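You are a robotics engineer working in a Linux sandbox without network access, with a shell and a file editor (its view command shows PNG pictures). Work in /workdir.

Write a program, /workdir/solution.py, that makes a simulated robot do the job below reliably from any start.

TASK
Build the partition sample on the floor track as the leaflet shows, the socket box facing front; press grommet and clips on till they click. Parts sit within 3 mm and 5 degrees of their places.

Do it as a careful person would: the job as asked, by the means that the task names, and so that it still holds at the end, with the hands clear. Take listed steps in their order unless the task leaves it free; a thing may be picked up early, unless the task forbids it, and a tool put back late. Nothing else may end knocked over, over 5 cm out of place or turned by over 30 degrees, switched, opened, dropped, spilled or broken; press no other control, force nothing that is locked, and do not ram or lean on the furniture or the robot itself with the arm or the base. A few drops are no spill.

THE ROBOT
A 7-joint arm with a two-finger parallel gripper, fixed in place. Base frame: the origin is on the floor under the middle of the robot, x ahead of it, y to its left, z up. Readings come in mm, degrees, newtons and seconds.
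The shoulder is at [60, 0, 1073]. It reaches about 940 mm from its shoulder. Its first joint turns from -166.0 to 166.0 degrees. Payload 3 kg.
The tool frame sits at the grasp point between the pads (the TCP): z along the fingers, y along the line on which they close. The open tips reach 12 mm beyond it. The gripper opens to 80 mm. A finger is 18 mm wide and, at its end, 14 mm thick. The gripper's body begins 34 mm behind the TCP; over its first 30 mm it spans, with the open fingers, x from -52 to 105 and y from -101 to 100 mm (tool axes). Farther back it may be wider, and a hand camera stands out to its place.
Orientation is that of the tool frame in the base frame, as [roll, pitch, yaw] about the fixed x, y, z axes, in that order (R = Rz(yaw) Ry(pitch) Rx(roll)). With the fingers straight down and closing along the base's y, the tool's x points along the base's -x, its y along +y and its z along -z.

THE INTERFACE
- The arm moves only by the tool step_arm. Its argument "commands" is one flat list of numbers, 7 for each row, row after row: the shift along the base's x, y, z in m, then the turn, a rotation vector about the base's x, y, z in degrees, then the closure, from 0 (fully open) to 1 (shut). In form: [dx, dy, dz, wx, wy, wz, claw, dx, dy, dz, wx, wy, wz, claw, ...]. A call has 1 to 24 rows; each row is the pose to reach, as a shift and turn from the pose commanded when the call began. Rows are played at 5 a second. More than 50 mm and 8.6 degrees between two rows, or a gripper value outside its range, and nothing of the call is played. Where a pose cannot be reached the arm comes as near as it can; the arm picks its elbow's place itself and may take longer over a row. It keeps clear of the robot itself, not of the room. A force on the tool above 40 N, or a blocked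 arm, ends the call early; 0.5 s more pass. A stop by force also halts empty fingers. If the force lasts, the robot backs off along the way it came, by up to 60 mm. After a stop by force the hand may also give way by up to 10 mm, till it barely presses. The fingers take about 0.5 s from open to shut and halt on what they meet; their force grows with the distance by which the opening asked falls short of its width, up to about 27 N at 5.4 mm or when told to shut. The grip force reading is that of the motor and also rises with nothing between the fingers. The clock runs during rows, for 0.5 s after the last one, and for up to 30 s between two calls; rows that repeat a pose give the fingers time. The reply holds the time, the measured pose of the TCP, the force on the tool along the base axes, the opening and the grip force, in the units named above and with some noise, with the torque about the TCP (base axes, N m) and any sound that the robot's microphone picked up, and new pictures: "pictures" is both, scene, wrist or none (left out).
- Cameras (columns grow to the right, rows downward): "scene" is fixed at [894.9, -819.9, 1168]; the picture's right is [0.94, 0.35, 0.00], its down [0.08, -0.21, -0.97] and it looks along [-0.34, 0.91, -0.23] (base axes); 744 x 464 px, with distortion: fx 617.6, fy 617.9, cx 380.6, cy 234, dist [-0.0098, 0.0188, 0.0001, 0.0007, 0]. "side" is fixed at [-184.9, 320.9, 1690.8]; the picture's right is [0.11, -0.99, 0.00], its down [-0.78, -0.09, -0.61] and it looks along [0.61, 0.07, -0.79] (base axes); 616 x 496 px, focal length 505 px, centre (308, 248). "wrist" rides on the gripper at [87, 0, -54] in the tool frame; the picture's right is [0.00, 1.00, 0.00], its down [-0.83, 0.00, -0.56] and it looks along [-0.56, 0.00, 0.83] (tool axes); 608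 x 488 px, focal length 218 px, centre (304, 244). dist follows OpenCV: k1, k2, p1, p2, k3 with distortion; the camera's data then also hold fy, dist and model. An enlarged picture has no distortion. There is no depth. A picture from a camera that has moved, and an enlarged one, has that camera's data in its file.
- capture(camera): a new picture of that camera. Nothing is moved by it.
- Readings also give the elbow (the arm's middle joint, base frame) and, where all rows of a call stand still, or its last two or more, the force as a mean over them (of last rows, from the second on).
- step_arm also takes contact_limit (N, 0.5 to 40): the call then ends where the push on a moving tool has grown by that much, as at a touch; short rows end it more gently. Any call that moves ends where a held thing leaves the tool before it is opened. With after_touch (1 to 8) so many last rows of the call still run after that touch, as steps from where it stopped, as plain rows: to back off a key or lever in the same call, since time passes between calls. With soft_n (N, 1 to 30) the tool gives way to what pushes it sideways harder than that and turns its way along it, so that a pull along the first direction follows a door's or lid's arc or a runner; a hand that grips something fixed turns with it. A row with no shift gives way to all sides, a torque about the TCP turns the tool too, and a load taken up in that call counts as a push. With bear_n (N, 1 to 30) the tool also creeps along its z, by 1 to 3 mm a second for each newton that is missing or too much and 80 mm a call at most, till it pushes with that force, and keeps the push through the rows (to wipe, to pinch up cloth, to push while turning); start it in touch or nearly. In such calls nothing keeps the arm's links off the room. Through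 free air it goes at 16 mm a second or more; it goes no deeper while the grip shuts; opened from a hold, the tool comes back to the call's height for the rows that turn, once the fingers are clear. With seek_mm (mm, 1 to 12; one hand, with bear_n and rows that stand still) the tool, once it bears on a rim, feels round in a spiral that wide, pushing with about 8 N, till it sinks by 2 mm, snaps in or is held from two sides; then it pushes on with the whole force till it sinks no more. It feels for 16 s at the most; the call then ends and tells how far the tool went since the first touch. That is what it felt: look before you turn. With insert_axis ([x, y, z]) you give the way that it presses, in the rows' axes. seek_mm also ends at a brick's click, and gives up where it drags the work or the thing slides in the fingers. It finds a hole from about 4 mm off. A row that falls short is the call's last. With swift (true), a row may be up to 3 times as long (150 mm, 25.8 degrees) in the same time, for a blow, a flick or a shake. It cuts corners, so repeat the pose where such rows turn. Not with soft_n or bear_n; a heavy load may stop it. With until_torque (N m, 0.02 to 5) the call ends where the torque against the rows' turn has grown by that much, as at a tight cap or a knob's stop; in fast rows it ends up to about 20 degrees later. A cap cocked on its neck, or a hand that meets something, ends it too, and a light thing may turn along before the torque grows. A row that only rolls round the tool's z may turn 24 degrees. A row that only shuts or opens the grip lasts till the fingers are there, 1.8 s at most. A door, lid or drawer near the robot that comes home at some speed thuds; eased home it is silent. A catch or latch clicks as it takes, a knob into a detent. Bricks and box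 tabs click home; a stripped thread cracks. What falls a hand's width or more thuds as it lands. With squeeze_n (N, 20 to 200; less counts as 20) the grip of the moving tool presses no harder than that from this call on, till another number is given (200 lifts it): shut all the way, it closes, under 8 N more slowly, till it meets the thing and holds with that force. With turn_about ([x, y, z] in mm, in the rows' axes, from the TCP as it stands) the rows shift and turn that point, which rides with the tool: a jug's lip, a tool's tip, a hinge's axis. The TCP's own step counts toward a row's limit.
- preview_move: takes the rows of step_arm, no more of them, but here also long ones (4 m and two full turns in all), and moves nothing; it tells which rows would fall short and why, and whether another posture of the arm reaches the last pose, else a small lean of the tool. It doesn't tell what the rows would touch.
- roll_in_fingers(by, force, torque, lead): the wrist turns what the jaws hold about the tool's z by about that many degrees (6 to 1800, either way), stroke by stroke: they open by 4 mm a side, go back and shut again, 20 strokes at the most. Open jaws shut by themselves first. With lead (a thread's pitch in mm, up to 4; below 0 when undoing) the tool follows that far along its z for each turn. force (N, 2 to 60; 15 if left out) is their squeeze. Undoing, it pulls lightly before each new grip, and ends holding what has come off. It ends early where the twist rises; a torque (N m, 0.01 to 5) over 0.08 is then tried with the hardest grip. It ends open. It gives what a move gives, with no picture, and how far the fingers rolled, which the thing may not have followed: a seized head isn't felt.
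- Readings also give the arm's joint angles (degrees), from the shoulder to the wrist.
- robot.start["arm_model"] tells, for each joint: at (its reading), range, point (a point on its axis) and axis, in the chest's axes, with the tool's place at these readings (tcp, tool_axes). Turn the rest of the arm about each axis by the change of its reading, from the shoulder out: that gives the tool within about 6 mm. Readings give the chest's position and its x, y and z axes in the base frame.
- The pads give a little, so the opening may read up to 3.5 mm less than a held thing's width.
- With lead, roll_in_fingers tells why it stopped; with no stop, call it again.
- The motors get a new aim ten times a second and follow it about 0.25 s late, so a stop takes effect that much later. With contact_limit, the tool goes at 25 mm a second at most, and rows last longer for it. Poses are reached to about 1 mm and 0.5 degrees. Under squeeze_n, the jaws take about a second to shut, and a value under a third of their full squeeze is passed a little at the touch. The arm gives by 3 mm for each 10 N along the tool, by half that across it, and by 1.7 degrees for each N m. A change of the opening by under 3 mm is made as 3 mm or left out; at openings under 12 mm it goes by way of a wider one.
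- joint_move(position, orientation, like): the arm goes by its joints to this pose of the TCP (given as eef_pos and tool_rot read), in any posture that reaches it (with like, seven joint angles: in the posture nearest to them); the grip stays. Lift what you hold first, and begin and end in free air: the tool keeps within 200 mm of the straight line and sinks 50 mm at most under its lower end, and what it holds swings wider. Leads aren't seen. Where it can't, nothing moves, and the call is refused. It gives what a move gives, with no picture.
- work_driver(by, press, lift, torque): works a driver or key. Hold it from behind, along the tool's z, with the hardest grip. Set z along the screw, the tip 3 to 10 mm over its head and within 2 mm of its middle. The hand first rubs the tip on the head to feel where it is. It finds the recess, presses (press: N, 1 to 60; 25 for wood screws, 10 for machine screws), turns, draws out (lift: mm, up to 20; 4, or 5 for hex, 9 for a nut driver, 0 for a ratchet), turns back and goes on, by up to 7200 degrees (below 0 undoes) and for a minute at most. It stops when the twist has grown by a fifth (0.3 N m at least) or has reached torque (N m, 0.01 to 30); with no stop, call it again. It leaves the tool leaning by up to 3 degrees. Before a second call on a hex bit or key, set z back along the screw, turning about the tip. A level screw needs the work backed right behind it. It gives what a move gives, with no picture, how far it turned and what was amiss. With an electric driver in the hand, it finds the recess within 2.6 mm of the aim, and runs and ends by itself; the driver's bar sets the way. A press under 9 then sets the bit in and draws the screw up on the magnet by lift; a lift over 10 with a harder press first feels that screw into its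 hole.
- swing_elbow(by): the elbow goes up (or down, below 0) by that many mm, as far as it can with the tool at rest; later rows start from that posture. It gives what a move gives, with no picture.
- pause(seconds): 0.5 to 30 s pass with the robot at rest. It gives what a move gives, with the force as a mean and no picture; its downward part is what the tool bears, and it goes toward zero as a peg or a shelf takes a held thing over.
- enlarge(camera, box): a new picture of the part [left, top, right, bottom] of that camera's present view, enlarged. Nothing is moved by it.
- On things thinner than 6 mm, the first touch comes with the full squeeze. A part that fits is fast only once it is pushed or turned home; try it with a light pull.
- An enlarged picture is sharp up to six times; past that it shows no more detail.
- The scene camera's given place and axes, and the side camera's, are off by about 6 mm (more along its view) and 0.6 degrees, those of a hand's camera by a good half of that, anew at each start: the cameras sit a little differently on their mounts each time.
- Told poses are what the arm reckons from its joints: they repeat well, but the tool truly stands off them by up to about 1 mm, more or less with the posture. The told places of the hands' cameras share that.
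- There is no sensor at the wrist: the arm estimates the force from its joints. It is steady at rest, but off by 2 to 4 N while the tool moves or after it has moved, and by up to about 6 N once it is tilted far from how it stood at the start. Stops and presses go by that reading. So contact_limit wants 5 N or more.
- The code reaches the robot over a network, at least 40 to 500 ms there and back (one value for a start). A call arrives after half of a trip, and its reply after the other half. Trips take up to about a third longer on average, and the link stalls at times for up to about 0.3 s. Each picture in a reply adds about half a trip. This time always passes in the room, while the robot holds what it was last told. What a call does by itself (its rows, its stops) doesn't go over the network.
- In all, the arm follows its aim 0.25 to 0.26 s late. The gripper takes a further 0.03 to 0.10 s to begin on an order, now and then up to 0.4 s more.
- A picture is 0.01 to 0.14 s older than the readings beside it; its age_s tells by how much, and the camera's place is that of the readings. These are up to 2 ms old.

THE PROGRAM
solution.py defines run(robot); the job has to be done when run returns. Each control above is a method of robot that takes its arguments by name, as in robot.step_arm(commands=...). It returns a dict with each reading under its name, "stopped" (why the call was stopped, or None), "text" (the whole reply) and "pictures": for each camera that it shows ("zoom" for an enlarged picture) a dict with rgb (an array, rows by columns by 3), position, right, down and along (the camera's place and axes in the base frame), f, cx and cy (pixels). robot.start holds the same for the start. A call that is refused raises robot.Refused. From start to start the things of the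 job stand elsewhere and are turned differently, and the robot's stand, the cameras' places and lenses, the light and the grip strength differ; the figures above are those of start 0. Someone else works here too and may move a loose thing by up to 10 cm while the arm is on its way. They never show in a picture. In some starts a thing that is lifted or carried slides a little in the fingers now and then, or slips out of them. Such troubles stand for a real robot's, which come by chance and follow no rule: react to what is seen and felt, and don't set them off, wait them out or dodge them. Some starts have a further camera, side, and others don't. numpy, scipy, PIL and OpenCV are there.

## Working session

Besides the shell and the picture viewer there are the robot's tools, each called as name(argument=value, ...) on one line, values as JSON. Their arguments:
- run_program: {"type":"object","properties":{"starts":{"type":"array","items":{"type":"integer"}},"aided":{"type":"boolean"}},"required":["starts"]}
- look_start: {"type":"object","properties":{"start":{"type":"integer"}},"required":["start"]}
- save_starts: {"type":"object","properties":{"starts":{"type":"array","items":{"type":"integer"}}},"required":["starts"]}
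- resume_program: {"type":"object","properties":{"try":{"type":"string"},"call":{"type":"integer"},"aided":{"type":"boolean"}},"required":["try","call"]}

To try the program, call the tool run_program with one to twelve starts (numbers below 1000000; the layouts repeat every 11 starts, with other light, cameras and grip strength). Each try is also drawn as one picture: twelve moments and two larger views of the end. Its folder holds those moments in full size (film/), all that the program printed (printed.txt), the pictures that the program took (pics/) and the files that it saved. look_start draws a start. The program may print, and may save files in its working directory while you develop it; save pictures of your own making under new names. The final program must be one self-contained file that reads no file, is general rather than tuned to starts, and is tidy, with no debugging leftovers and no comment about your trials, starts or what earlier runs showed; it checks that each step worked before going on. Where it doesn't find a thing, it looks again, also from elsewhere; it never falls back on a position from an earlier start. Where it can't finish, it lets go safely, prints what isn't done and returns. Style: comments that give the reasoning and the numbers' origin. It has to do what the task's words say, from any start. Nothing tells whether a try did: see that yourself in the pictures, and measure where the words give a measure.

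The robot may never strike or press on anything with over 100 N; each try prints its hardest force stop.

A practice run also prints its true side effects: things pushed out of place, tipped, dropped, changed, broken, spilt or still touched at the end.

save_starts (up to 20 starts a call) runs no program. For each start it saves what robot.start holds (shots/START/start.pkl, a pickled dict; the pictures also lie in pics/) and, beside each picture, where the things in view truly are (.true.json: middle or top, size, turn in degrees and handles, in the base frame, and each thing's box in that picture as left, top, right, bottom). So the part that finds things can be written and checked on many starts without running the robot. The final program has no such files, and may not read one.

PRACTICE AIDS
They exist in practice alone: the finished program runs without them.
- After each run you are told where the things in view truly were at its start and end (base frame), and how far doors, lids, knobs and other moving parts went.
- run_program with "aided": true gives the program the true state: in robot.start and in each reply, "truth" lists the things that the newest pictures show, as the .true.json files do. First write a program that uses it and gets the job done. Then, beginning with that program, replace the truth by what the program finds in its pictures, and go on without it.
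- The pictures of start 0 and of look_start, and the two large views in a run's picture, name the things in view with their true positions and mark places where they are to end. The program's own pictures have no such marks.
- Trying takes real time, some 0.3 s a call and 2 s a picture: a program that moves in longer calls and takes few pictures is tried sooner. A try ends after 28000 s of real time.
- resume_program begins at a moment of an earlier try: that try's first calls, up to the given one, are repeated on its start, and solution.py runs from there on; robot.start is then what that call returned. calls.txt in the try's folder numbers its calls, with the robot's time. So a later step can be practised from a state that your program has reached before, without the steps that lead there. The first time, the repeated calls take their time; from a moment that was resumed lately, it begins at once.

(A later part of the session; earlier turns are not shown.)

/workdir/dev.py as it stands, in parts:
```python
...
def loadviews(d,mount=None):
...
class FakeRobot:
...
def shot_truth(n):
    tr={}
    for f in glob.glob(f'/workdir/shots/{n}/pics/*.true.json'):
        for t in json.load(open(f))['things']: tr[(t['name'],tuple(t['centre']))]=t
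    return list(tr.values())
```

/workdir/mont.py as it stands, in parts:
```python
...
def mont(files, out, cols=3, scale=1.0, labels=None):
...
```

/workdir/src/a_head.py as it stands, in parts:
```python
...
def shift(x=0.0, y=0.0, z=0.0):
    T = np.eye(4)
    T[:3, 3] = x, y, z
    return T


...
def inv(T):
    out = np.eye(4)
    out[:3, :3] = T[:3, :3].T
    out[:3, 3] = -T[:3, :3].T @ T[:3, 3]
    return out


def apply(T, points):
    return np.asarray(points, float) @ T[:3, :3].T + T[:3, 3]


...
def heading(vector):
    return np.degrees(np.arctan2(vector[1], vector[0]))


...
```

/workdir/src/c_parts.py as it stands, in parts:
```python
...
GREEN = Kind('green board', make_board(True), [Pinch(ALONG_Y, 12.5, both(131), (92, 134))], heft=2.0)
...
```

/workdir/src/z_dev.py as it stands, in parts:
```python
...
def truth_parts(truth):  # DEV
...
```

```bash
cd /workdir && cat src/h_grasp.py src/i_handle.py src/z_dev.py
```

```text
# ---------------------------------------------------------------------------
# Choosing a grasp that suits both where a part is and where it is to go.
# ---------------------------------------------------------------------------

SPARE = 16.0             # the fingers come down this much wider than the part
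LET_GO = 7.0             # and open by this much to let go of it
STAND_OFF = 14.0         # the last look at a part is taken with the fingertips this far from it
# The hand's underside for a part between the fingers: from x, to x, and its z, with 3 mm to spare.
UNDERSIDE = (-24, 24, -31), (-56, -22, -39), (71, 116, -45), (-49, 49, -105)

Grasps = collections.namedtuple('Grasps', 'pose width depth touch size cost')
Plan = collections.namedtuple('Plan', 'cost grasp width depth goal number')


def pinch_grasps(shape, pinch, axes):
    """Slides the pads over a pinch's faces, from every direction."""
    cell = max(0.75, np.sqrt(np.ptp(pinch.xs) * np.ptp(pinch.zs)) / 45)
    xs, zs = (np.linspace(*span, 2 * int(np.ptp(span) / cell) + 1)[1::2] for span in (pinch.xs, pinch.zs))
    face = block(xs, [0], zs)
    cell_area = np.ptp(pinch.xs) * np.ptp(pinch.zs) / len(face)
    for lean, flip in itertools.product(range(0, 360, 10 if pinch.round else 5), (0, 180)):
        tool = pointing_down(flip, lean)
        seen, body = apply(inv(tool), face), apply(inv(axes @ tool), shape.skeleton)
        beside = body[(np.abs(body[:, 1]) > pinch.width / 2 + 1) & (np.abs(body[:, 1]) < pinch.width / 2 + 34)]
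        low, high = seen[:, 0].min(), seen[:, 0].max()
        for x in np.linspace(low, high, 2 * (3 if pinch.round else 13) + 1)[1:-1]:
            strip = seen[np.abs(seen[:, 0] - x) < 9]
            deepest = min([beside[np.abs(beside[:, 0] - x) < 9.8, 2].min(initial=np.inf) - 13]
                          + [body[(body[:, 0] > x + a) & (body[:, 0] < x + b), 2].min(initial=np.inf) - z
                             for a, b, z in UNDERSIDE])
            for depth in (7, 9.5, 12, 16, 22):
                z = strip[:, 2].min() - cell / 2 + depth - 12
                under = strip[np.abs(strip[:, 2] - z - 3) < 9]
                if z > deepest or len(under) * cell_area < 45:
                    continue
                touch = under.mean(0)
                size = np.linalg.norm(under - touch, axis=1).mean()
                # Prefer much of the pad in touch, about its middle, and a reserve for sliding.
                cost = pinch.cost + 120 / (len(under) * cell_area) + 8 / depth + (abs(touch[0] - x) / 4) ** 2
                yield axes @ tool @ shift(x, 0, z), pinch.width, depth, apply(axes @ tool, touch), size, cost


@functools.lru_cache(maxsize=None)
def grasps_of(kind):
    """All the ways to pinch a kind of part, in its own frame."""
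    found = [grasp for pinch in kind.pinches for spin in (range(0, 180, 15) if pinch.round and kind is BOX else [0])
             for grasp in pinch_grasps(kind.shape, pinch, turn('z', spin) @ pinch.axes)]
    return Grasps(*map(np.array, zip(*found)))


class Planner(Mover):
    trodden = np.zeros((0, 3))       # points at which things have stood on the bench

    def on_bench(self, kind, turned, x=0.0, y=0.0):
        """The pose of a part so turned that lies on the bench with its middle at x, y."""
        pose = turned @ shift(*-kind.shape.middle)
        return shift(x, y, self.bench - apply(pose, kind.shape.corners)[:, 2].min()) @ pose

    def awkwardness(self, kind, pose):
        """For each grasp, how bad it is with the part at this pose; inf if the hand would meet the bench."""
        grasps = grasps_of(kind)
        up = pose[2] @ grasps.pose                  # the tool's axes' heights, and its own
        tilt = np.degrees(np.arccos(np.clip(-up[:, 2], -1, 1)))
        body = (up[:, :3] @ np.vstack([PALM.corners, CAMERA.corners]).T).min(1)
        tips = 12 * up[:, 2] - 9 * np.abs(up[:, 0]) - (grasps.width / 2 + SPARE / 2 + 14) * np.abs(up[:, 1])
        spare = up[:, 3] - self.bench + np.minimum(body - 1.5, tips)
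        lever = np.linalg.norm(np.cross(grasps.touch - kind.shape.middle, pose[2, :3]), axis=1)
        cost = (tilt / 25) ** 2 + 0.2 * kind.heft * lever / grasps.size + np.maximum(0, 4 - spare) / 4
        return np.where((tilt < 62) & (spare > 1.5), cost, np.inf)

    def rated(self, kind, poses):
        """The awkwardness of every grasp at each of these poses, inf where it is out of reach."""
        grasps, known = grasps_of(kind), {}
        for pose in poses:
            if pose[2].round(2).tobytes() not in known:
                known[pose[2].round(2).tobytes()] = self.awkwardness(kind, pose)
        return np.array([np.where(self.chain.may_reach(pose @ grasps.pose), known[pose[2].round(2).tobytes()], np.inf)
                         for pose in poses])

    def best_tool(self, tools, costs, width, depth, rise, things):
        """Of these tool poses, the one that the hand can best come to, leave, and rise from
        by rise mm: its cost and its number."""
        tried = np.flatnonzero(costs < np.inf)
        joints, reached = self.chain.solve(np.vstack([tools[tried], shift(z=rise) @ tools[tried]]))
        joints = joints.reshape(2, -1, 7)
        costs = np.where(reached.reshape(2, -1).all(0), costs[tried] + 0.4 * self.chain.strain(joints).sum(0), np.inf)
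        best = np.inf, None
        for n in np.argsort(costs):
            if costs[n] + 0.3 >= best[0]:
                break
            tool = tools[tried[n]]
            back = tool @ shift(z=-depth - STAND_OFF)
            ways = [tool, between(tool, back, 0.5)] + [shift(z=z) @ back for z in (0, 30, 60, 90)]
            least = min(10.0, self.arm_room(joints[:, n], things) - 10)
            for pose in ways + [shift(z=z) @ tool for z in range(20, int(rise), 20)]:
                least = clearance(hand_at(pose, width), things + [STAND], least)
            if least >= 1:
                best = min(best, (costs[n] + 3 / least, tried[n]), key=lambda option: option[0])
        return best

    def plan(self, part, things, goals, entry=10.0):
        """The best grasp for bringing part, among things, to one of the goals from entry mm above it."""
        kind, grasps = part.kind, grasps_of(part.kind)
        starts, goals = part.pose @ np.array(kind.twins), np.array(goals)
        taking, putting = self.rated(kind, starts), 1.5 * self.rated(kind, goals)
        bound = grasps.cost + taking.min(0) + putting.min(0) + 0.6
        best, tries = None, 0
        for i in np.argsort(bound)[:2000]:
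            if bound[i] >= (best.cost if best else np.inf) or tries >= (40 if best else 200):
                break
            pose, width, depth = grasps.pose[i], grasps.width[i], grasps.depth[i]
            sides = ((starts @ pose, taking[:, i], min(80, width + SPARE), depth, 35, things),
                     (goals @ pose, putting[:, i], width + LET_GO, depth, entry + 30, things))
            # Most grasps that fail do so where the hand ends up, which is quickly tested.
            if not all(any(clearance(hand_at(tool, opening), things, 1) >= 1 for tool in tools[costs < np.inf])
                       for tools, costs, opening, *_ in sides):
                continue
            tries += 1
            take, s = self.best_tool(*sides[0])
            put, g = self.best_tool(*sides[1]) if s is not None else (np.inf, None)
            if grasps.cost[i] + take + put < (best.cost if best else np.inf):
                twin = kind.twins[s]
                best = Plan(grasps.cost[i] + take + put, twin @ pose, width, depth, goals[g] @ inv(twin), g)
        return best

    def spots(self, part, things):
        """Free places on the bench, the roomiest and handiest first. The bench is known
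        to lie under all that is inside the outline of what has stood on it."""
        outline = ConvexHull(self.trodden[:, :2]).equations
        low, high = self.trodden.min(0), self.trodden.max(0)
        grid = block(np.arange(low[0], high[0], 20), np.arange(low[1], high[1], 20), [self.bench + 10])
        inside = -(grid[:, :2] @ outline[:, :2].T + outline[:, 2]).max(1)
        room = np.min([t.shape.gap(apply(inv(t.pose), grid)) for t in things], axis=0)
        reach = np.linalg.norm((grid - self.chain.shoulder)[:, :2], axis=1)
        worth = np.minimum(room, 190) - 0.3 * np.abs(reach - 540) - np.maximum(0, part.shape.radius + 20 - inside)
        worth[(room < part.shape.radius + 12) | (inside < 0.6 * part.shape.radius)] = -np.inf
        found = []
        for i in np.argsort(-worth):
            if worth[i] > -np.inf and all(np.linalg.norm(grid[i, :2] - other) > 70 for other in found):
                found.append(grid[i, :2])
        return found[:2]

    def stages(self, kind, goals):
        """The ways in which a part can lie on the bench: how many carries each is from the goals, the
        turn, and the turns from which it can be let go. A clip rocks onto its legs from a lean of
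        25 degrees (its middle of mass is 24 mm over feet 22 mm long), so 12 are safe."""
        rests = {}
        for rest, twin in itertools.product(kind.rests, kind.twins):
            rests.setdefault(tuple((rest @ twin)[2, :3].round(2) + 0.0), rest @ twin)
        leans = [np.eye(4)] + [turn(axis, a) for axis in 'xy' for a in both(12) if kind in (CLIP, GROMMET)]
        left = [(rest, [lean @ rest for lean in leans]) for rest in rests.values()]
        useful = np.any([(goal @ grasps_of(kind).pose)[:, 2, 2] < -np.cos(np.radians(35)) for goal in goals], axis=0)
        found = []
        for carries in (1, 2, 3):
            next_to = [stage for stage in left
                       if (useful & (self.awkwardness(kind, self.on_bench(kind, stage[0])) < np.inf)).any()]
            left = [stage for stage in left if not any(stage is other for other in next_to)]
            for rest, releases in next_to:
                found.append((carries, rest, releases))
                for release in releases:
                    useful = useful | (self.awkwardness(kind, self.on_bench(kind, release)) < np.inf)
        return found

    def detour(self, part, things, later, goals, entry, most):
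        """The first carry of a way that sets part down, so many times at most, and takes it anew: its
        plan and where the part will lie. later: what will stand around at the last carry."""
        kind = part.kind
        spots = self.spots(part, things + later)
        for carries, rest, releases in self.stages(kind, goals):
            places = [(spot, turn('z', yaw)) for spot in spots for yaw in range(0, 360, 30)]
            for _ in range(4 if places and carries <= most else 0):
                stops = [self.on_bench(kind, yaw @ release, *spot) for spot, yaw in places for release in releases]
                plan = self.plan(part, things, stops)
                if not plan:
                    break
                spot, yaw = places.pop(plan.number // len(releases))
                there = Part(kind, self.on_bench(kind, yaw @ rest, *spot) @ inv(stops[plan.number]) @ plan.goal)
                if (self.plan(there, later, goals, entry) if carries == 1
                        else self.detour(there, things, later, goals, entry, carries - 1)):
                    return plan, there.pose
        return None


# ---------------------------------------------------------------------------
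# Taking a part, and putting it in.
# ---------------------------------------------------------------------------


def level_axes(thing):
    """The room's axes at a thing's middle, in its own frame."""
    return inv(thing.pose) @ shift(*thing.middle)


def outline(*things, margin=8.0):
    """Points that a picture of these things has to take in."""
    return np.vstack([apply(t.pose, block(*zip(t.shape.low - margin, t.shape.high + margin))) for t in things])


# A part can slide between the pads, along the tool's x and z, and swing about the line between them.
SLIDES = block(np.arange(-9, 9.1, 1.5), np.arange(-6, 15.1, 1.5), np.arange(-21, 21.1, 1.5))
SLIDE_MOVES = np.array([shift(x, 0, z) @ turn('y', angle) for x, z, angle in SLIDES])
SLIDE_ODDS = 1 - 0.06 * np.minimum(1, np.linalg.norm(SLIDES, axis=1) / 6)


class Handler(Planner):

    def __init__(self, robot):
        super().__init__(robot)
        self.base = self.home = None     # the floor track, and its pose as first measured
        self.built = {}                  # the parts that are in, by the name of their place

    def in_room(self, part):
        return Thing(part.shape, self.arm.pose @ part.pose) if part.held else part

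    def take(self, part, plan):
        arm = self.arm
        arm.opening = min(80.0, plan.width + SPARE)

        def tool(back=0.0):
            return part.pose @ plan.grasp @ shift(z=-back)

        back = plan.depth + STAND_OFF
        arm.follow([arm.pose] * 2)
        over = self.raised(shift(z=40) @ tool(back), TALLEST + 20)
        if not over:
            raise Trouble('the %s is out of reach' % part.kind.name)
        self.travel(over[0])
        arm.rest()
        views = [arm.photo(outline(part, margin=60))]
        self.confirm(part, views)
        if not arm.feel(tool(back), 5):
            raise Trouble('the hand met something on its way to the %s' % part.kind.name)
        arm.rest()
        views.append(arm.photo(outline(part)))
        self.confirm(part, views[1:])
        if not (arm.feel(tool(back), 5) and arm.feel(tool(), 3)):
            arm.line(tool(back), 10)
            raise Trouble('the fingers met something at the %s' % part.kind.name)
        arm.settle(tool())
        # The squeeze is at its full 27 N when the opening asked is 5.4 mm short.
        arm.grip(plan.width - 6 if plan.width > 20 else 0)
        trace('grip', part.kind.name, plan.width, arm.width, arm.squeeze, arm.force, 'off', six(inv(tool()) @ arm.pose))  # DEV
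        if not plan.width - 4.5 < arm.width < plan.width + 2 or arm.width < 1:
            arm.grip(min(80.0, plan.width + SPARE))
            arm.line(tool(back), 10)
            raise Trouble('the fingers did not close on the %s as they should' % part.kind.name)
        self.held, self.grip_width = part, arm.width
        part.pose, part.held = inv(plan.grasp), True
        if not arm.line(shift(z=35) @ arm.pose, 6):
            raise Trouble('the %s did not come away' % part.kind.name)
        arm.rest()
        self.check_hold([arm.photo(outline(self.in_room(part)))])

    def confirm(self, part, views):
        was = part.pose
        others = self.things()
        fit([(part, level_axes(part), (2, 2, 0.5, 0.7, 0.7, 2))], views, others)
        trace('confirm', part.kind.name, six(inv(was) @ part.pose), agreement(part, views, others), views[-1].number)  # DEV

    def check_hold(self, views):
        """Measures how the part sits between the fingers."""
        part, arm = self.held, self.arm
        if arm.width < self.grip_width - 1.5:
            raise Trouble('the %s slipped out of the fingers' % part.kind.name)
        was = part.pose
        search(part, inv(part.pose), SLIDE_MOVES, SLIDE_ODDS, views)
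        found = part.pose  # DEV
        fit([(part, inv(part.pose), (1.5, 0.5, 1.5, 0.7, 2, 1))], views, slacks=(1.0, 0.5, 0.25))
        trace('hold', part.kind.name, six(found @ inv(was))[[0, 2, 4]], six(part.pose @ inv(was)), agreement(part, views), views[-1].number, arm.width)  # DEV

    def let_go(self, plan, lies):
        """Opens the fingers and draws them back; the part is expected at lies."""
        arm, part = self.arm, self.held
        self.held, part.held, part.pose = None, False, lies
        arm.grip(max(plan.width + LET_GO, 14))
        arm.line(arm.pose @ shift(z=-plan.depth - STAND_OFF), 6)

    def set_down(self, plan, lies):
        """Puts the held part on the bench."""
        arm, part = self.arm, self.held
        self.travel(shift(z=25) @ plan.goal @ inv(part.pose))
        arm.rest()
        self.check_hold([arm.photo(outline(self.in_room(part)))])
        arm.feel(shift(z=6) @ plan.goal @ inv(part.pose), 4)
        arm.feel(shift(z=-0.5) @ plan.goal @ inv(part.pose), 1.5)
        trace('set down', six(inv(plan.goal) @ arm.pose @ part.pose), arm.stopped, arm.force)  # DEV
        arm.photo(outline(self.in_room(part)))  # DEV
        self.let_go(plan, lies)
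        arm.line(shift(z=40) @ arm.pose, 15)
        arm.rest()
        view = arm.photo(outline(part, margin=30))
        fit([(part, level_axes(part), (5, 5, 0.3, 0.3, 0.3, 4))], [view], self.things(), (4, 2, 1, 0.5))
        trace('lies', six(inv(lies) @ part.pose), agreement(part, [view], self.things()), view.number)  # DEV

    def refit(self, views, names):
        """The arm's reckoning is off by up to 1 mm, differently in each posture. So the sample,
        and these parts of it, are measured anew from the posture in which the work is done."""
        own = {name: inv(self.base.pose) @ part.pose for name, part in self.built.items()}
        self.base.pose = self.home
        others = self.things() + ([self.held] if self.held else [])
        fit([(self.base, np.eye(4), (0.6, 0.6, 0.4, 0.04, 0.04, 0.1))], views, others, (1.0, 0.5, 0.25))
        trace('base', six(inv(self.home) @ self.base.pose), agreement(self.base, views, others), [v.number for v in views])  # DEV
        for name, part in self.built.items():
            part.pose = self.base.pose @ own[name]
        for name in names:
            part = self.built[name]
            fit([(part, np.eye(4), (1, 1, 0.7, 0.7, 0.7, 1))], views, others, (1.5, 1.0, 0.5, 0.25))
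            trace('  ', name, six(inv(self.base.pose @ PLACE[name].pose) @ part.pose), agreement(part, views, others))  # DEV

    def guidance(self, place):
        """How far the parts that guide this one stand off their places where it meets them (x, y)."""
        mouth = place.pose[:3, 3] + (0, 0, place.entry)
        offsets = []
        for name in place.guides:
            guide, home = self.built[name], PLACE[name].pose
            point = np.clip(apply(inv(home), mouth), guide.shape.low, guide.shape.high)
            offsets.append(apply(inv(self.base.pose) @ guide.pose, point) - apply(home, point))
        return np.mean(offsets, axis=0)[:2] * place.along if offsets else np.zeros(2)

    def put(self, place, plan):
        arm, part = self.arm, self.held
        twin = inv(self.home @ shift(z=place.loose) @ place.pose) @ plan.goal
        board = place.kind in (GREEN, PINK)

        def tool(height, aside=(0, 0)):
            return self.base.pose @ shift(*aside, height) @ place.pose @ twin @ inv(part.pose)

        def height():
            return (inv(self.base.pose @ place.pose @ twin) @ arm.pose @ part.pose @ inv(twin))[2, 3]

        def near():
            return Thing(place.kind.shape, self.base.pose @ place.pose)

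        # The part hides much of its place, so look from beside it first.
        self.travel(tool(place.entry + 30, (0, -60)))
        arm.rest()
        views = [arm.photo(outline(self.base, near(), *(self.built[name] for name in place.guides)))]
        self.refit(views, place.guides)
        for attempt in range(4):
            self.travel(tool(place.entry + 30)) if not attempt else None
            arm.line(tool(place.entry + 8), 10)
            arm.rest()
            views = views[:1] + [arm.photo(outline(self.in_room(part), near(), margin=20))]
            self.check_hold(views[1:])
            self.refit(views, place.guides)
            aim = self.guidance(place)
            trace('aim', aim)  # DEV
            outward = np.array([0, np.sign(place.pose[1, 3])]) * board
            arm.settle(tool(place.entry + 5, aim + 3 * outward))
            entries = [place.entry] if not board else [28]
            top, entry = place.entry + 5, entries[0]
            heights = np.r_[np.arange(top, entry + 3, -4.5), np.arange(entry + 3, entry - 4, -1.5),
                            np.arange(entry - 4, place.loose + 4, -4.5)]
            heights = np.r_[heights[heights > place.loose + 4], place.loose + np.array([4, 2.5, 1, -0.3, -1.2])]
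            arm.follow([tool(h, aim + outward * np.interp(h, (34, 50), (0.3, 3))) for h in heights], contact_limit=8)
            reached = (inv(self.base.pose) @ arm.pose @ part.pose @ inv(twin))[2, 3] - place.pose[2, 3]
            trace('down', place.name, 'height %.1f' % reached, arm.stopped, arm.force, arm.torque, arm.width, arm.clicks)  # DEV
            if reached < place.loose + 1.5 or place.clicks and reached < place.entry - 2:
                break
            arm.photo(outline(self.in_room(part), near(), margin=20))  # DEV
            arm.line(tool(place.entry + 8, aim), 6)
        else:
            raise Trouble('the %s does not go in' % place.name)
        self.let_go(plan, arm.pose @ part.pose @ inv(twin) if place.clicks else self.base.pose @ place.pose)
        self.built[place.name] = part
        arm.line(shift(z=30) @ arm.pose, 15)
        arm.rest()
        self.refit([arm.photo(outline(part, margin=40))], [place.name])
        if place.clicks:
            self.press(place)

    def press(self, place):
        """Presses a part home with both fingertips, side by side across the sample."""
        arm, part = self.arm, self.built[place.name]
        top = apply(part.pose, (0, 0, part.shape.high[2]))
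        home = apply(self.base.pose @ place.pose, (0, 0, part.shape.high[2]))
        arm.grip(16)
        poses = [shift(*top) @ shift(z=12) @ pointing_down(heading(self.base.pose[:3, 0]) + yaw) for yaw in (0, 180)]
        joints, reached = self.chain.solve(poses)
        tool = poses[np.argmin(np.where(reached, self.chain.strain(joints) + np.abs(joints - arm.joints).max(1) / 200, np.inf))]
        self.travel(shift(z=25) @ tool)
        arm.settle(shift(z=4) @ tool)
        clicks = arm.clicks
        for depth in np.arange(0, top[2] - home[2] + 14, 1.5):  # DEV
            arm.note(arm.robot.step_arm(commands=[0, 0, -0.0015 if depth else -0.004, 0, 0, 0, 0.8]))  # DEV
            trace('press %.1f over home %.2f' % (depth, arm.pose[2, 3] - 12 - home[2]), arm.force, arm.stopped, arm.clicks)  # DEV
            if arm.clicks > clicks or arm.stopped: trace(arm.text); break  # DEV
        arm.line(shift(z=45) @ tool, 10)
        arm.rest()
        self.refit([arm.photo(outline(part, margin=40))], [place.name])


import pickle, time  # DEV
KNOWN = {'text', 'time_s', 'eef_pos', 'tool_rot', 'wrist_force', 'ft_torque', 'width', 'grasp_force', 'joint angles', 'elbow', 'chest position', 'chest axes', 'pictures', 'truth', 'arm_model', "joints allow a turn about the tool's z of"}  # DEV
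KEPT = []  # DEV
np.set_printoptions(precision=2, suppress=True, linewidth=170)  # DEV
def trace(*a):  # DEV
    if a[0] != 'reply' or a[1]: print('   #', *a, flush=True)  # DEV
def keep(view, reply):  # DEV
    KEPT.append(1); view.number = len(KEPT)  # DEV
    pic = dict(reply['pictures']['zoom']); pic['rgb'] = cv2.imencode('.png', pic['rgb'])[1]  # DEV
    with open('views.pkl', 'ab') as f: pickle.dump((pic, view.tool, view.width, view.mount.six.copy() if view.mount else None, reply.get('truth')), f)  # DEV
def truth_parts(truth):  # DEV
    K = {'steel': STUD, 'wool': WOOL, 'blue': BOX, 'head': HEAD, 'white': CONDUIT, 'green': GREEN, 'pink': PINK, 'black': GROMMET, 'orange': CLIP}  # DEV
    out = []  # DEV
    for t in truth:  # DEV
        if t['name'].split()[0] not in K: continue  # DEV
        k = K[t['name'].split()[0]]; P = shift(*t['centre'][:2], t['foot_top_z'][0] - 0.5) @ turn('z', t['yaw'])  # DEV
        if k is CLIP and t['tilt'] > 45: P = P @ shift(z=11) @ turn('y', 90) @ shift(0, 0, -15.5)  # DEV
        out.append(Part(k, P))  # DEV
    return out  # DEV
def six(T): return untwist(T) * [1, 1, 1, 57.3, 57.3, 57.3]  # DEV
```

```bash
cd /workdir && cat x_job.py t3.py dev.py log.sh mont.py; ls runs shots
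```

```text
def run(robot):
    m=Handler(robot); arm=m.arm
    tr={}
    for t in robot.start['truth']: tr[(t['name'],tuple(t['centre']))]=t
    m.parts=truth_parts(tr.values())
    g=[p for p in m.parts if p.kind is GREEN][0]; c=[p for p in m.parts if p.kind is CONDUIT][0]
    B=g.pose@shift(325,-8,10)
    m.base=Thing(BASE,B)
    m.fixtures=[m.base,Thing(Shape([np.vstack([block((-140,285),(205,400),[-18]),block((-140,285),(335,345),[250])])]),B),Thing(Shape([block(both(90),(-25,90),(-8,24))]),g.pose),Thing(Shape([block(both(29),both(29),(-8,18))]),c.pose)]
    m.trodden=np.vstack([apply(t.pose,t.shape.corners) for t in m.things() if t.shape is not GREEN.shape])
    arm.grip(0)
    out=heading(B[:3,3]-m.chain.shoulder)
    V=[]
    for yaw,lean,d in ((0,-20,330),(-90,35,260),(-90,-20,420),(90,-20,330),(90,35,420),(0,30,260)):
        print(m.turn_to(B[:3,3],out+yaw,lean,d)); V.append(arm.photo(outline(m.base)))
    C=fit([(m.base,np.eye(4),(8,8,8,.3,.3,3))],V,m.things(),slacks=(6,4,3,2,1,.5,.25),mount=arm.mount,wobble=.3)
    print('cal',six(inv(B)@m.base.pose),m.base.pose[:3,3],arm.mount.six*[1,1,1,57.3,57.3,57.3],agreement(m.base,V,m.things()),np.sqrt(np.diag(C))[[0,1,2,6,7,8]])
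    B=m.home=m.base.pose; m.bench=B[2,3]-PLATE
    S=[]
    for k,u in enumerate((-420,-250,-80,90,260,430)):
        v=60*(-1)**k
        m.turn_to(apply(B,(u,v,0)),heading(B[:3,1]),(20,0)[k%2],440)
        S.append(arm.photo(apply(B,block((u-200,u+200),(-230,240),[0,100]))))
    pickle.dump((B,list(tr.values()),arm.mount.six),open('truth.pkl','wb'))
    for p in m.parts:
        was=p.pose; fit([(p,level_axes(p),(2,2,2,.5,.5,2))],S,m.things(),(2,1,.5)); print(p.kind.name,six(inv(was)@p.pose),agreement(p,S,m.things(),1))
    G=lambda place:[B@shift(z=place.loose)@place.pose@tw for tw in place.kind.twins]
    for place in PLACES:
        print('=====',place.name,flush=True)
        cands=[p for p in m.parts if p.kind is place.kind and p not in m.built.values()]
        for it in range(4):
            plans=[x for x in [(m.plan(p,m.things([p]),G(place),place.entry),p) for p in cands] if x[0]]
            if plans: break
            p=cands[0]
            plan,lies=m.detour(p,m.things([p]),m.things([p]),G(place),place.entry,3)
            m.take(p,plan); m.set_down(plan,lies)
        plan,p=min(plans,key=lambda x:x[0].cost)
        m.take(p,plan); m.put(place,plan)
    m.turn_to(apply(B,(0,0,80)),heading(B[:3,1]),-20,330); arm.photo(outline(m.base,*m.built.values()))
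from dev import *
for k in (STUD,WOOL,BOX,HEAD,GROMMET,CONDUIT,GREEN,PINK,CLIP):
    t=time.time(); g=grasps_of(k); print(k.name,len(g.pose),'%.1fs'%(time.time()-t))
def describe(part,plan):
    a=part.pose@plan.grasp; b=plan.goal@plan.grasp
    return 'cost %.1f w %.0f d %.0f at %s tilt %.0f/%.0f camz %.2f r %.0f'%(plan.cost,plan.width,plan.depth,plan.grasp[:3,3].round(1),np.degrees(np.arccos(-a[2,2]*.999999)),np.degrees(np.arccos(-b[2,2]*.999999)),a[2,0],np.hypot(a[0,3]-60,a[1,3]))
for n in map(int,sys.argv[1:]):
    m=Planner(FakeRobot(n)); m.bench=739.5
    m.parts=truth_parts(shot_truth(n))
    g=[p for p in m.parts if p.kind is GREEN][0]
    B=g.pose@shift(325,-8,10)
    c=[p for p in m.parts if p.kind is CONDUIT][0]
    m.fixtures=[Thing(BASE,B),Thing(Shape([np.vstack([block((-140,285),(205,400),[-18]),block((-140,285),(335,345),[250])])]),B),Thing(Shape([block(both(90),(-25,90),(-8,24))]),g.pose),Thing(Shape([block(both(29),both(29),(-8,18))]),c.pose)]
    m.trodden=np.vstack([apply(t.pose,t.shape.corners) for t in m.things() if t.shape is not GREEN.shape])
    print('=== start',n,len(m.parts),'base r %.0f'%np.hypot(B[0,3]-60,B[1,3]))
    loose=list(m.parts); checked=[]
    G=lambda place:[B@shift(z=place.loose)@place.pose@tw for tw in place.kind.twins]
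    for k,place in enumerate(PLACES):
        for p in loose:
            if p in checked: continue
            t=time.time()
            j=max(i for i,q in enumerate(PLACES) if q.kind is p.kind); q=PLACES[j]
            later=m.fixtures+[Thing(r.kind.shape,B@r.pose) for r in PLACES[:j]]
            if m.plan(p,later,G(q),q.entry): checked.append(p); continue
            for most in (1,3):
                if m.detour(p,later,later,G(q),q.entry,most): checked.append(p); print('   later ok',p.kind.name,most,'%.1fs'%(time.time()-t)); break
                d=m.detour(p,m.things([p]),later,G(q),q.entry,most)
                if d: print('   EARLY',p.kind.name,most,describe(p,d[0]),apply(inv(B),d[1][:3,3]).round(),'%.1fs'%(time.time()-t)); p.pose=d[1]; break
            else: print('   stuck',p.kind.name,'%.1fs'%(time.time()-t))
        t=time.time()
        goals=G(place)
        cands=[p for p in loose if p.kind is place.kind]
        if not cands: print(place.name,'MISSING'); continue
        for it in range(4):
            plans=[(m.plan(p,m.things([p]),goals,place.entry),p) for p in cands]
            plans=[x for x in plans if x[0]]
            if plans:
                plan,p=min(plans,key=lambda x:x[0].cost)
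                print('%-12s'%place.name,describe(p,plan),'%.1fs'%(time.time()-t)); break
            p=cands[0]
            d=m.detour(p,m.things([p]),m.things([p]),goals,place.entry,3)
            if not d: print(place.name,'NO WAY',np.hypot(p.pose[0,3]-60,p.pose[1,3]),'%.1fs'%(time.time()-t)); break
            print('   detour   ',describe(p,d[0]),apply(inv(B),d[1][:3,3]).round(),'%.1fs'%(time.time()-t)); p.pose=d[1]
        p.pose=B@place.pose; loose.remove(p)
import glob,pickle,sys,time
for f in sorted(glob.glob('/workdir/src/*.py')): exec(compile(open(f).read(),f,'exec'))
from mont import mont
np.set_printoptions(precision=2,suppress=True,linewidth=170)
def overlay(view,things,others=(),slack=0.4,k=1,crop=False):
    im=cv2.resize(view.rgb,None,fx=k,fy=k,interpolation=cv2.INTER_CUBIC)
    for th in things:
        t=Trace(th,view,others,1.0)
        if not t.count: continue
        m,w,_=t.match(slack)
        for p,ww in zip(t.pixels,w):
            c=tuple(int(x) for x in ((p+.5)*k-.5)*16)
            cv2.circle(im,c,14,(0,255,0) if ww>.3 else (255,0,0),-1,cv2.LINE_AA,4)
    return im
def oldviews(S,mount):
    out=[]
    for s in S:
        T=np.eye(4);T[:3,:3]=s['R'];T[:3,3]=s['p']
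        out.append(View(s['pic'],mount,T,80))
    return out
def section(views,pose,axis,rng,a,b,k=12,step=2.0):
    """votes for edges parallel to axis, over the cross-section a x b"""
    oth=[i for i in range(3) if i!=axis]
    A,Bv=np.meshgrid(np.arange(a[0],a[1],1/k),np.arange(b[1],b[0],-1/k))
    tot=np.zeros(A.shape);cnt=np.zeros(A.shape)
    for v in views:
        g=cv2.GaussianBlur(v.image,(0,0),.7)
        acc=np.zeros(A.shape+(3,));n=np.zeros(A.shape)
        for t in np.arange(rng[0],rng[1],step):
            L=np.zeros(A.shape+(3,));L[...,axis]=t;L[...,oth[0]]=A;L[...,oth[1]]=Bv
            px,_=v.project(apply(pose,L)); L[...,axis]+=1
            tg=unit(v.project(apply(pose,L))[0]-px); nr=tg[...,::-1]*(-1,1)
            ok=v.inside(px)
            acc+=(read(g,px+.5*nr)-read(g,px-.5*nr))*ok[...,None]; n+=ok
        e=np.linalg.norm(acc,axis=2)/np.maximum(n,1)
        e=e/(e+.04)
        tot+=e*(n>2);cnt+=(n>2)
    im=tot/np.maximum(cnt,1); im=(np.clip(im/im.max(),0,1)**2*255).astype(np.uint8)
    im=cv2.cvtColor(im,cv2.COLOR_GRAY2RGB)
    st=5 if k>=8 else 10
    for x in range(int(np.ceil(a[0]/st))*st,int(a[1]),st):
        px=int((x-a[0])*k); im[::6,px]=(255,0,0); cv2.putText(im,str(x),(px-10,10),0,.35,(255,255,0))
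    for y in range(int(np.floor(b[0]/st)+1)*st,int(b[1]),st):
        py=int((b[1]-y)*k); im[py,::6]=(255,0,0); cv2.putText(im,str(y),(0,py),0,.35,(255,255,0))
    return im
def edge_offsets(thing,views,others=(),slack=.6):
    """per-edge offsets (thing frame) and ring radius changes"""
    tr=[t for t in (Trace(thing,v,others,2.5*slack) for v in views) if t.count]
    M=thing.shape.marks
    for ln in np.unique(M[:,6]):
        mk=M[M[:,6]==ln]; ring=np.ptp(mk[:,3])>.5; c=mk[:,:3].mean(0)
        J=[];r=[];w=[]
        for t in tr:
            m,ww,seen=t.match(slack); s=t.line==ln
            own=(t.slopes(seen)@(inv(t.view.camera)@thing.pose_in(t.view))[:3,:3])[s]
            J.append(np.c_[own,(own*unit(t.local[s]-c)).sum(1)*ring]);r.append(m[s]);w.append(ww[s])
        J=np.vstack(J);r=np.concatenate(r);w=np.concatenate(w)
        if not len(w): print(int(ln),'unseen',c); continue
        ww=w
        for _ in range(6):
            x=np.linalg.solve(J.T@(J*ww[:,None])+.05*np.eye(4),J.T@(ww*r)); e=r-J@x; ww=np.sqrt(w)/(1+(e/.15)**2)
        print(int(ln),'ring' if ring else 'line',c,('r=%.2f'%np.linalg.norm(mk[0,:3]-c)) if ring else 'xyz'[np.abs(mk[0,3:6]).argmax()],'->',c+x[:3],('r=%.2f'%(np.linalg.norm(mk[0,:3]-c)+x[3])) if ring else '','n',len(w),'w %.2f'%w.mean(),'mad %.2f'%np.median(np.abs(e[w>.1])) if (w>.1).any() else '')
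def loadviews(d,mount=None):
    out=[]
    with open(glob.glob(f'/workdir/runs/{d}*/views.pkl')[0],'rb') as f:
        while True:
            try: pic,tool,width,six,truth=pickle.load(f)
            except EOFError: break
            pic['rgb']=cv2.imdecode(pic['rgb'],1)
            m=mount
            if m is None and six is not None: m=Mount(); m.six=six
            v=View(pic,m,tool,width); v.truth=truth; v.number=len(out)+1; out.append(v)
    return out
import json
class FakeRobot:
    def __init__(s,n): s.start=pickle.load(open(f'/workdir/shots/{n}/start.pkl','rb'))
def shot_truth(n):
    tr={}
    for f in glob.glob(f'/workdir/shots/{n}/pics/*.true.json'):
        for t in json.load(open(f))['things']: tr[(t['name'],tuple(t['centre']))]=t
    return list(tr.values())
#!/bin/bash
grep -v "mean force\|# travel\|# elbow\|out of reach, appr" runs/$1*/printed.txt | sed 's/np.float64(\([0-9.]\{3,4\}\)[0-9]*)/\1/g; s/: the force on the tool changed by as much.*as far along as the tool got//' | cut -c1-${2:-170}
import sys
from PIL import Image, ImageDraw
def mont(files, out, cols=3, scale=1.0, labels=None):
    ims=[Image.open(f).convert('RGB') if isinstance(f,str) else (f if isinstance(f,Image.Image) else Image.fromarray(f)) for f in files]
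    ims=[i.resize((int(i.width*scale),int(i.height*scale)),Image.LANCZOS) for i in ims]
    w=max(i.width for i in ims);h=max(i.height for i in ims)
    rows=(len(ims)+cols-1)//cols
    M=Image.new('RGB',(w*cols,h*rows))
    d=ImageDraw.Draw(M)
    for k,i in enumerate(ims):
        M.paste(i,((k%cols)*w,(k//cols)*h))
        l=labels[k] if labels else (files[k][-30:] if isinstance(files[k],str) else str(k))
        d.text(((k%cols)*w+3,(k//cols)*h+3),str(l),fill=(255,255,0))
    M.save(out)
if __name__=='__main__':
    mont(sys.argv[4:],sys.argv[1],int(sys.argv[2]),float(sys.argv[3]))
runs:
002_start0
003_start0
004_start0
005_start0
006_start0
007_start0
008_start1
009_start5

shots:
0
1
10
11
12
13
14
15
16
17
18
19
2
3
4
5
6
7
8
9
```

View /workdir/start0/pics/000_scene.png

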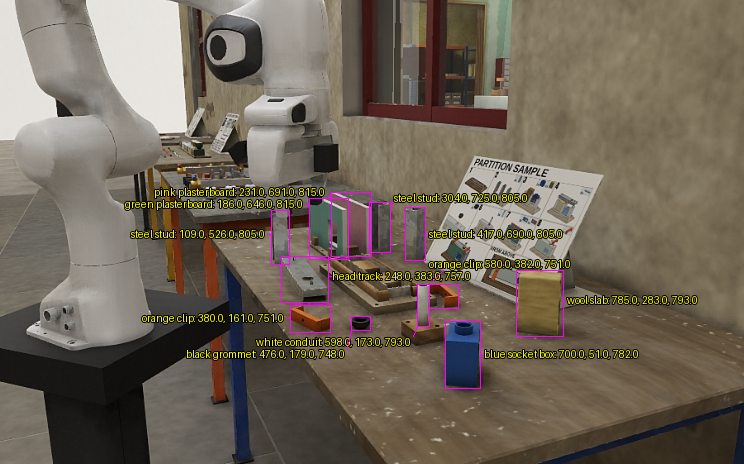

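```bash
cd /workdir && python3 -c "
from dev import *
V=loadviews('009')
mont([v.rgb for v in V[6:12]],'v/a.png',3,1.0)
print([v.rgb.shape for v in V[:12]],[v.f for v in V[:12]])
"; ls runs/009*/ runs/009*/pics | head -30
```

```text
[(488, 608, 3), (488, 608, 3), (488, 608, 3), (488, 608, 3), (488, 608, 3), (488, 608, 3), (488, 608, 3), (488, 608, 3), (488, 608, 3), (488, 608, 3), (488, 608, 3), (488, 608, 3)] [397.6, 291.4, 484.8, 398.4, 479.3, 355.1, 267.2, 366.1, 315.7, 365.4, 320.3, 362.3]
runs/009_start5/:
calls.txt
film
film.png
pics
printed.txt
solution.py
truth.pkl
views.pkl

runs/009_start5/pics:
000_scene.json
000_scene.png
000_side.json
000_side.png
000_wrist.json
000_wrist.png
006_zoom.json
006_zoom.png
011_zoom.json
011_zoom.png
015_zoom.json
015_zoom.png
021_zoom.json
021_zoom.png
026_zoom.json
026_zoom.png
031_zoom.json
031_zoom.png
036_zoom.json
```

View /workdir/v/a.png

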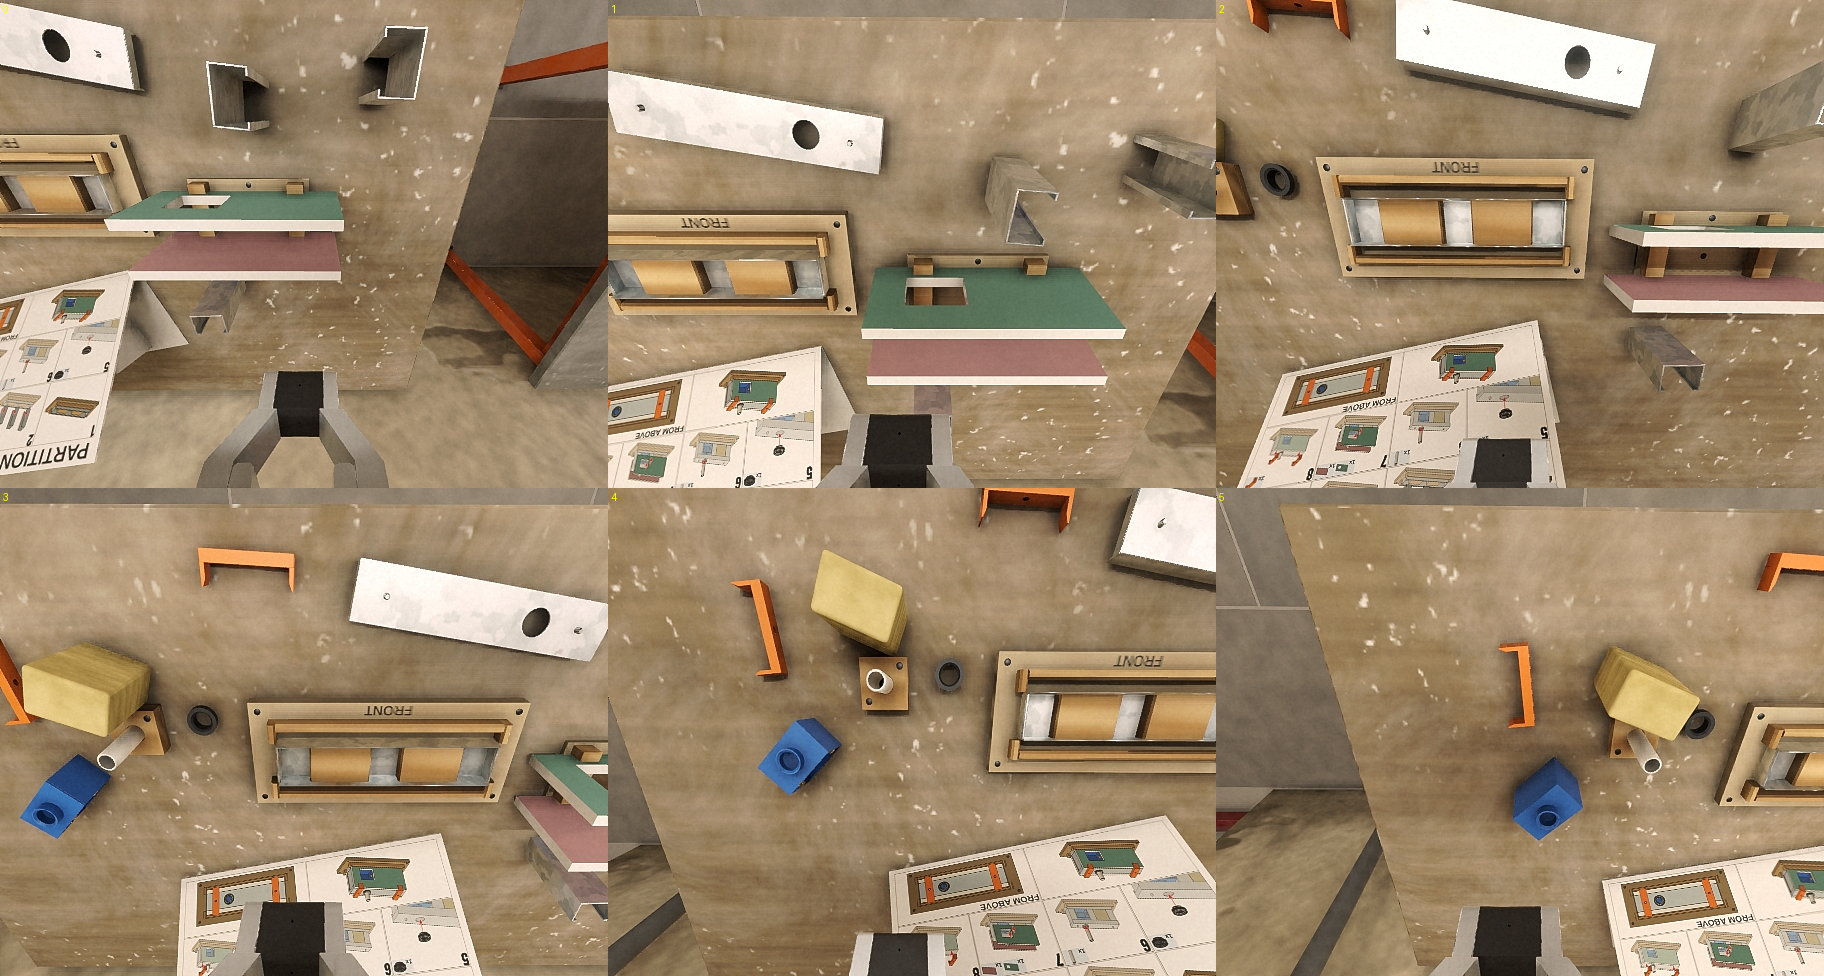

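```bash
cd /workdir && cat > t5.py <<'E'
from dev import *
for n in range(20):
    r=FakeRobot(n); s=r.start; P=truth_parts(shot_truth(n)); g=[p for p in P if p.kind is GREEN][0]; B=g.pose@shift(325,-8,10)
    c=s['pictures']['scene']; p=np.array(c['position']); a=np.array(c['along'])
    hit=p+a*(850-p[2])/a[2]
    print(n,len(P),np.round(s['eef_pos']),np.round(s['tool_rot']),'base',B[:2,3].round(),'yaw %.0f'%heading(B[:3,0]),'az %.0f r %.0f'%(heading(B[:2,3]-(60,0)),np.hypot(B[0,3]-60,B[1,3])),'hit',apply(inv(B),hit)[:2].round(),'shoulder',apply(inv(B),(60,0,0))[:2].round(),'foot',min(t['foot_top_z'][0] for t in shot_truth(n)))
print([t for t in shot_truth(6) if 'leaf' in t['name']])
E
python3 t5.py; ./log.sh 009 | head -60
```

```text
0 12 [ 486.  -56. 1017.] [180.   0. 180.] base [410. 411.] yaw -45 az 50 r 540 hit [-17.  32.] shoulder [  43. -538.] foot 740.0
1 12 [ 368.  325. 1059.] [-180.    0. -180.] base [250. 530.] yaw 0 az 70 r 563 hit [-65.  30.] shoulder [-190. -530.] foot 740.0
2 12 [ 159. -477. 1012.] [-180.    0. -180.] base [ 552. -339.] yaw -135 az -35 r 597 hit [-19.  52.] shoulder [ 108. -587.] foot 740.0
3 12 [ 265.  408. 1028.] [-180.    0. -180.] base [410. 481.] yaw -45 az 54 r 595 hit [-162.   31.] shoulder [  92. -587.] foot 740.0
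4 12 [113. 544. 996.] [-180.    0. -180.] base [481. 552.] yaw -45 az 53 r 694 hit [ 38. -33.] shoulder [  92. -688.] foot 740.0
5 12 [ 257.  397. 1031.] [-180.    0.  180.] base [481. 411.] yaw -45 az 44 r 588 hit [119. -65.] shoulder [  -8. -588.] foot 740.0
6 12 [ 364.  426. 1049.] [-180.    0.  180.] base [410. 481.] yaw -45 az 54 r 595 hit [ 61. -95.] shoulder [  92. -587.] foot 740.0
7 12 [ 348. -182. 1068.] [180.   0. 180.] base [480. 100.] yaw -90 az 13 r 432 hit [-12.  44.] shoulder [ 100. -420.] foot 740.0
8 12 [ 393.  283. 1070.] [-180.   -0.  180.] base [339. 552.] yaw -45 az 63 r 618 hit [  95. -101.] shoulder [ 193. -587.] foot 740.0
9 12 [ 457.  206. 1003.] [-180.    0. -180.] base [339. 481.] yaw -45 az 60 r 556 hit [133.  30.] shoulder [ 142. -537.] foot 740.0
10 12 [ 348.  439. 1072.] [-180.    0. -180.] base [339. 552.] yaw -45 az 63 r 618 hit [168. -62.] shoulder [ 193. -587.] foot 740.0
11 12 [ 404.  130. 1047.] [-180.    0.  180.] base [410. 411.] yaw -45 az 50 r 540 hit [ 73. -15.] shoulder [  43. -538.] foot 740.0
12 12 [ 214.  317. 1025.] [-180.   -0.  180.] base [250. 530.] yaw 0 az 70 r 563 hit [-6. 54.] shoulder [-190. -530.] foot 740.0
13 12 [ 376. -285. 1085.] [ 180.    0. -180.] base [ 552. -339.] yaw -135 az -35 r 597 hit [ 96. -37.] shoulder [ 108. -587.] foot 740.0
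14 12 [ 446.   27. 1077.] [180.   0. 180.] base [410. 481.] yaw -45 az 54 r 595 hit [-244.   18.] shoulder [  92. -587.] foot 740.0
15 12 [ 355.  330. 1094.] [-180.    0.  180.] base [481. 552.] yaw -45 az 53 r 694 hit [-51.  48.] shoulder [  92. -688.] foot 740.0
16 12 [ 408.  130. 1081.] [-180.    0. -180.] base [481. 411.] yaw -45 az 44 r 588 hit [166. -84.] shoulder [  -8. -588.] foot 740.0
17 12 [ 457.   52. 1074.] [-180.    0.  180.] base [410. 481.] yaw -45 az 54 r 595 hit [ 80. -54.] shoulder [  92. -587.] foot 740.0
18 12 [ 409. -291. 1062.] [ 180.    0. -180.] base [480. 100.] yaw -90 az 13 r 432 hit [120. -35.] shoulder [ 100. -420.] foot 740.0
19 12 [352. 399. 997.] [-180.    0.  180.] base [339. 552.] yaw -45 az 63 r 618 hit [ 65. -82.] shoulder [ 193. -587.] foot 740.0
[{'name': 'leaflet', 'centre': [670.0, 638.0, 873.0], 'size': [420.0, 193.0, 265.0], 'yaw': -42.0, 'tilt': 0, 'foot_top_z': [740.0, 1005.0], 'box': [471, 150, 643, 324]}]
True
True
True
True
True
True
cal [ 0.38 -0.43 -2.59 -0.18  0.1   0.07] [481.12 409.96 754.91] [ 6.06  0.83 -2.02 -0.24  0.13 -0.03] (0.52, 3548) [0.14 0.13 0.29 0.2  0.23 0.27]
stud [-0.93 -0.3  -4.97 -0.03  0.36 -0.13] (0.75, 580)
stud [-0.74  1.03 -2.21  0.38 -0.35 -0.4 ] (0.73, 692)
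stud [-1.76 -0.18 -1.1  -0.46  0.3   0.11] (0.61, 752)
wool [ 1.83 -0.86 -4.03  0.07 -0.72 -0.46] (0.70, 540)
box [ 0.36  0.52 -4.01  0.2   0.39  0.09] (0.69, 872)
head track [-0.78  0.82 -1.01  0.05  0.17  0.29] (0.84, 1185)
conduit [ 0.47 -0.46 -2.2  -0.16  0.07  0.  ] (0.84, 406)
green board [ 0.01 -1.48 -2.74 -0.23 -0.14 -0.13] (0.86, 873)
pink board [ 0.3  -1.38 -2.64 -0.3  -0.13 -0.09] (0.85, 659)
grommet [-0.81 -0.7  -1.54  0.1   0.36 -0.37] (0.75, 1017)
clip [1.53 0.39 0.31 0.03 0.02 0.26] (0.85, 567)
clip [ 1.95  0.86 -0.1  -0.08  0.2   0.24] (0.82, 578)
===== left stud
   # confirm stud [ 1.11  0.61  0.32 -0.06 -0.32  0.28] (0.83, 322) 13
   # confirm stud [ 0.26 -0.01  0.52  0.06  0.2   0.26] (0.83, 322) 14
   # grip stud 48 48.0 23.1 [ 1.1  0.3 -0.2] off [0.32 0.48 1.06 0.02 0.05 0.12]
   # hold stud [ 1.5 -3.   0. ] [ 0.07 -0.67 -2.26 -0.01  0.22 -0.03] (0.84, 322) 15 48.0
   # base [ 0.47 -0.51 -0.26 -0.03 -0.01 -0.03] (0.85, 346) [16]
   # hold stud [0. 0. 0.] [-0.09  0.54  0.14  0.09  0.02  0.07] (0.84, 322) 17 48.0
   # base [ 0.47 -0.49 -0.32 -0.02 -0.03 -0.  ] (0.85, 529) [16, 17]
   # aim [0. 0.]
   # down left stud height -0.1 None [-1.4 -1.3  2.2] [-0.03 -0.12 -0.02] 48.0 0
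   # base [ 0.4  -0.52 -0.36  0.01 -0.01  0.  ] (0.88, 241) [18]
   #    left stud [-0.43 -0.2  -0.29  0.03  0.04  0.26] (0.84, 302)
===== middle stud
   # confirm stud [-0.37 -0.82 -0.25 -0.32  0.27  0.45] (0.79, 257) 19
   # confirm stud [-0.2   0.04 -0.09 -0.02 -0.19 -0.04] (0.89, 241) 20
   # grip stud 48 48.1 23.5 [-1.2 -0.7 -0.2] off [-0.48 -0.72  0.14  0.04 -0.24  0.4 ]
   # hold stud [ 1.5 -1.5  0. ] [ 0.02 -0.52 -0.51 -0.14  0.61 -0.36] (0.83, 227) 21 48.1
   # base [-0.15 -0.72 -0.45 -0.02  0.   -0.03] (0.80, 365) [22]
   # hold stud [1.5 0.  3. ] [ 0.6   0.89  0.32  0.58  3.17 -0.12] (0.73, 225) 23 48.0
   # base [-0.07 -0.61 -0.61 -0.02  0.01  0.  ] (0.78, 562) [22, 23]
   # aim [0. 0.]
   # reply {'stopped': "stopped in row 11"}
   # down middle stud height 17.6 stopped in row 11 [-1.3 -0.9  0.6] [-0.07 -0.02 -0.11] 48.0 0
   # hold stud [-1.5  0.  -3. ] [-0.8  -0.14  0.15 -0.32 -3.58  0.81] (0.86, 227) 25 48.0
   # base [-0.1  -0.69 -0.5  -0.02  0.   -0.02] (0.80, 593) [22, 25]
   # aim [0. 0.]
   # down middle stud height 0.4 None [-1.4 -0.3  3.6] [-0.05 -0.26 -0.13] 48.0 0
   # base [-0.13 -0.56 -0.67  0.   -0.01 -0.01] (0.82, 367) [26]
   #    middle stud [-0.79  0.25 -0.66  0.06  0.41  0.72] (0.81, 222)
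===== right stud
   # confirm stud [ 1.81 -0.16 -1.36  0.33 -0.34  1.01] (0.77, 323) 27
   # confirm stud [ 0.24  0.08 -0.28  0.15 -0.1  -0.51] (0.84, 323) 28
   # grip stud 48 48.0 22.8 [ 0.  -1.   1.2] off [-0.27 -0.34 -0.29 -0.13 -0.03  0.01]
   # hold stud [-1.5  1.5 -0. ] [-0.65  0.58  0.89  0.38 -0.21  0.02] (0.83, 319) 29 48.0
   # base [-0.72 -0.69 -0.11 -0.01  0.01 -0.04] (0.78, 319) [30]
   # hold stud [ 0. -0.  0.] [-0.46  0.04 -0.2  -0.12  0.21 -0.04] (0.86, 322) 31 48.0
   # base [-0.58 -0.64 -0.28  0.    0.01  0.01] (0.78, 490) [30, 31]
   # aim [0. 0.]
   # down right stud height 0.3 None [ 0.1 -0.6  2.3] [-0.02 -0.03 -0.14] 48.0 0
   # base [-0.03 -0.72 -0.28  0.    0.01 -0.03] (0.80, 227) [32]
   #    right stud [-0.07  0.23 -0.35 -0.1   0.05  0.1 ] (0.84, 279)
```

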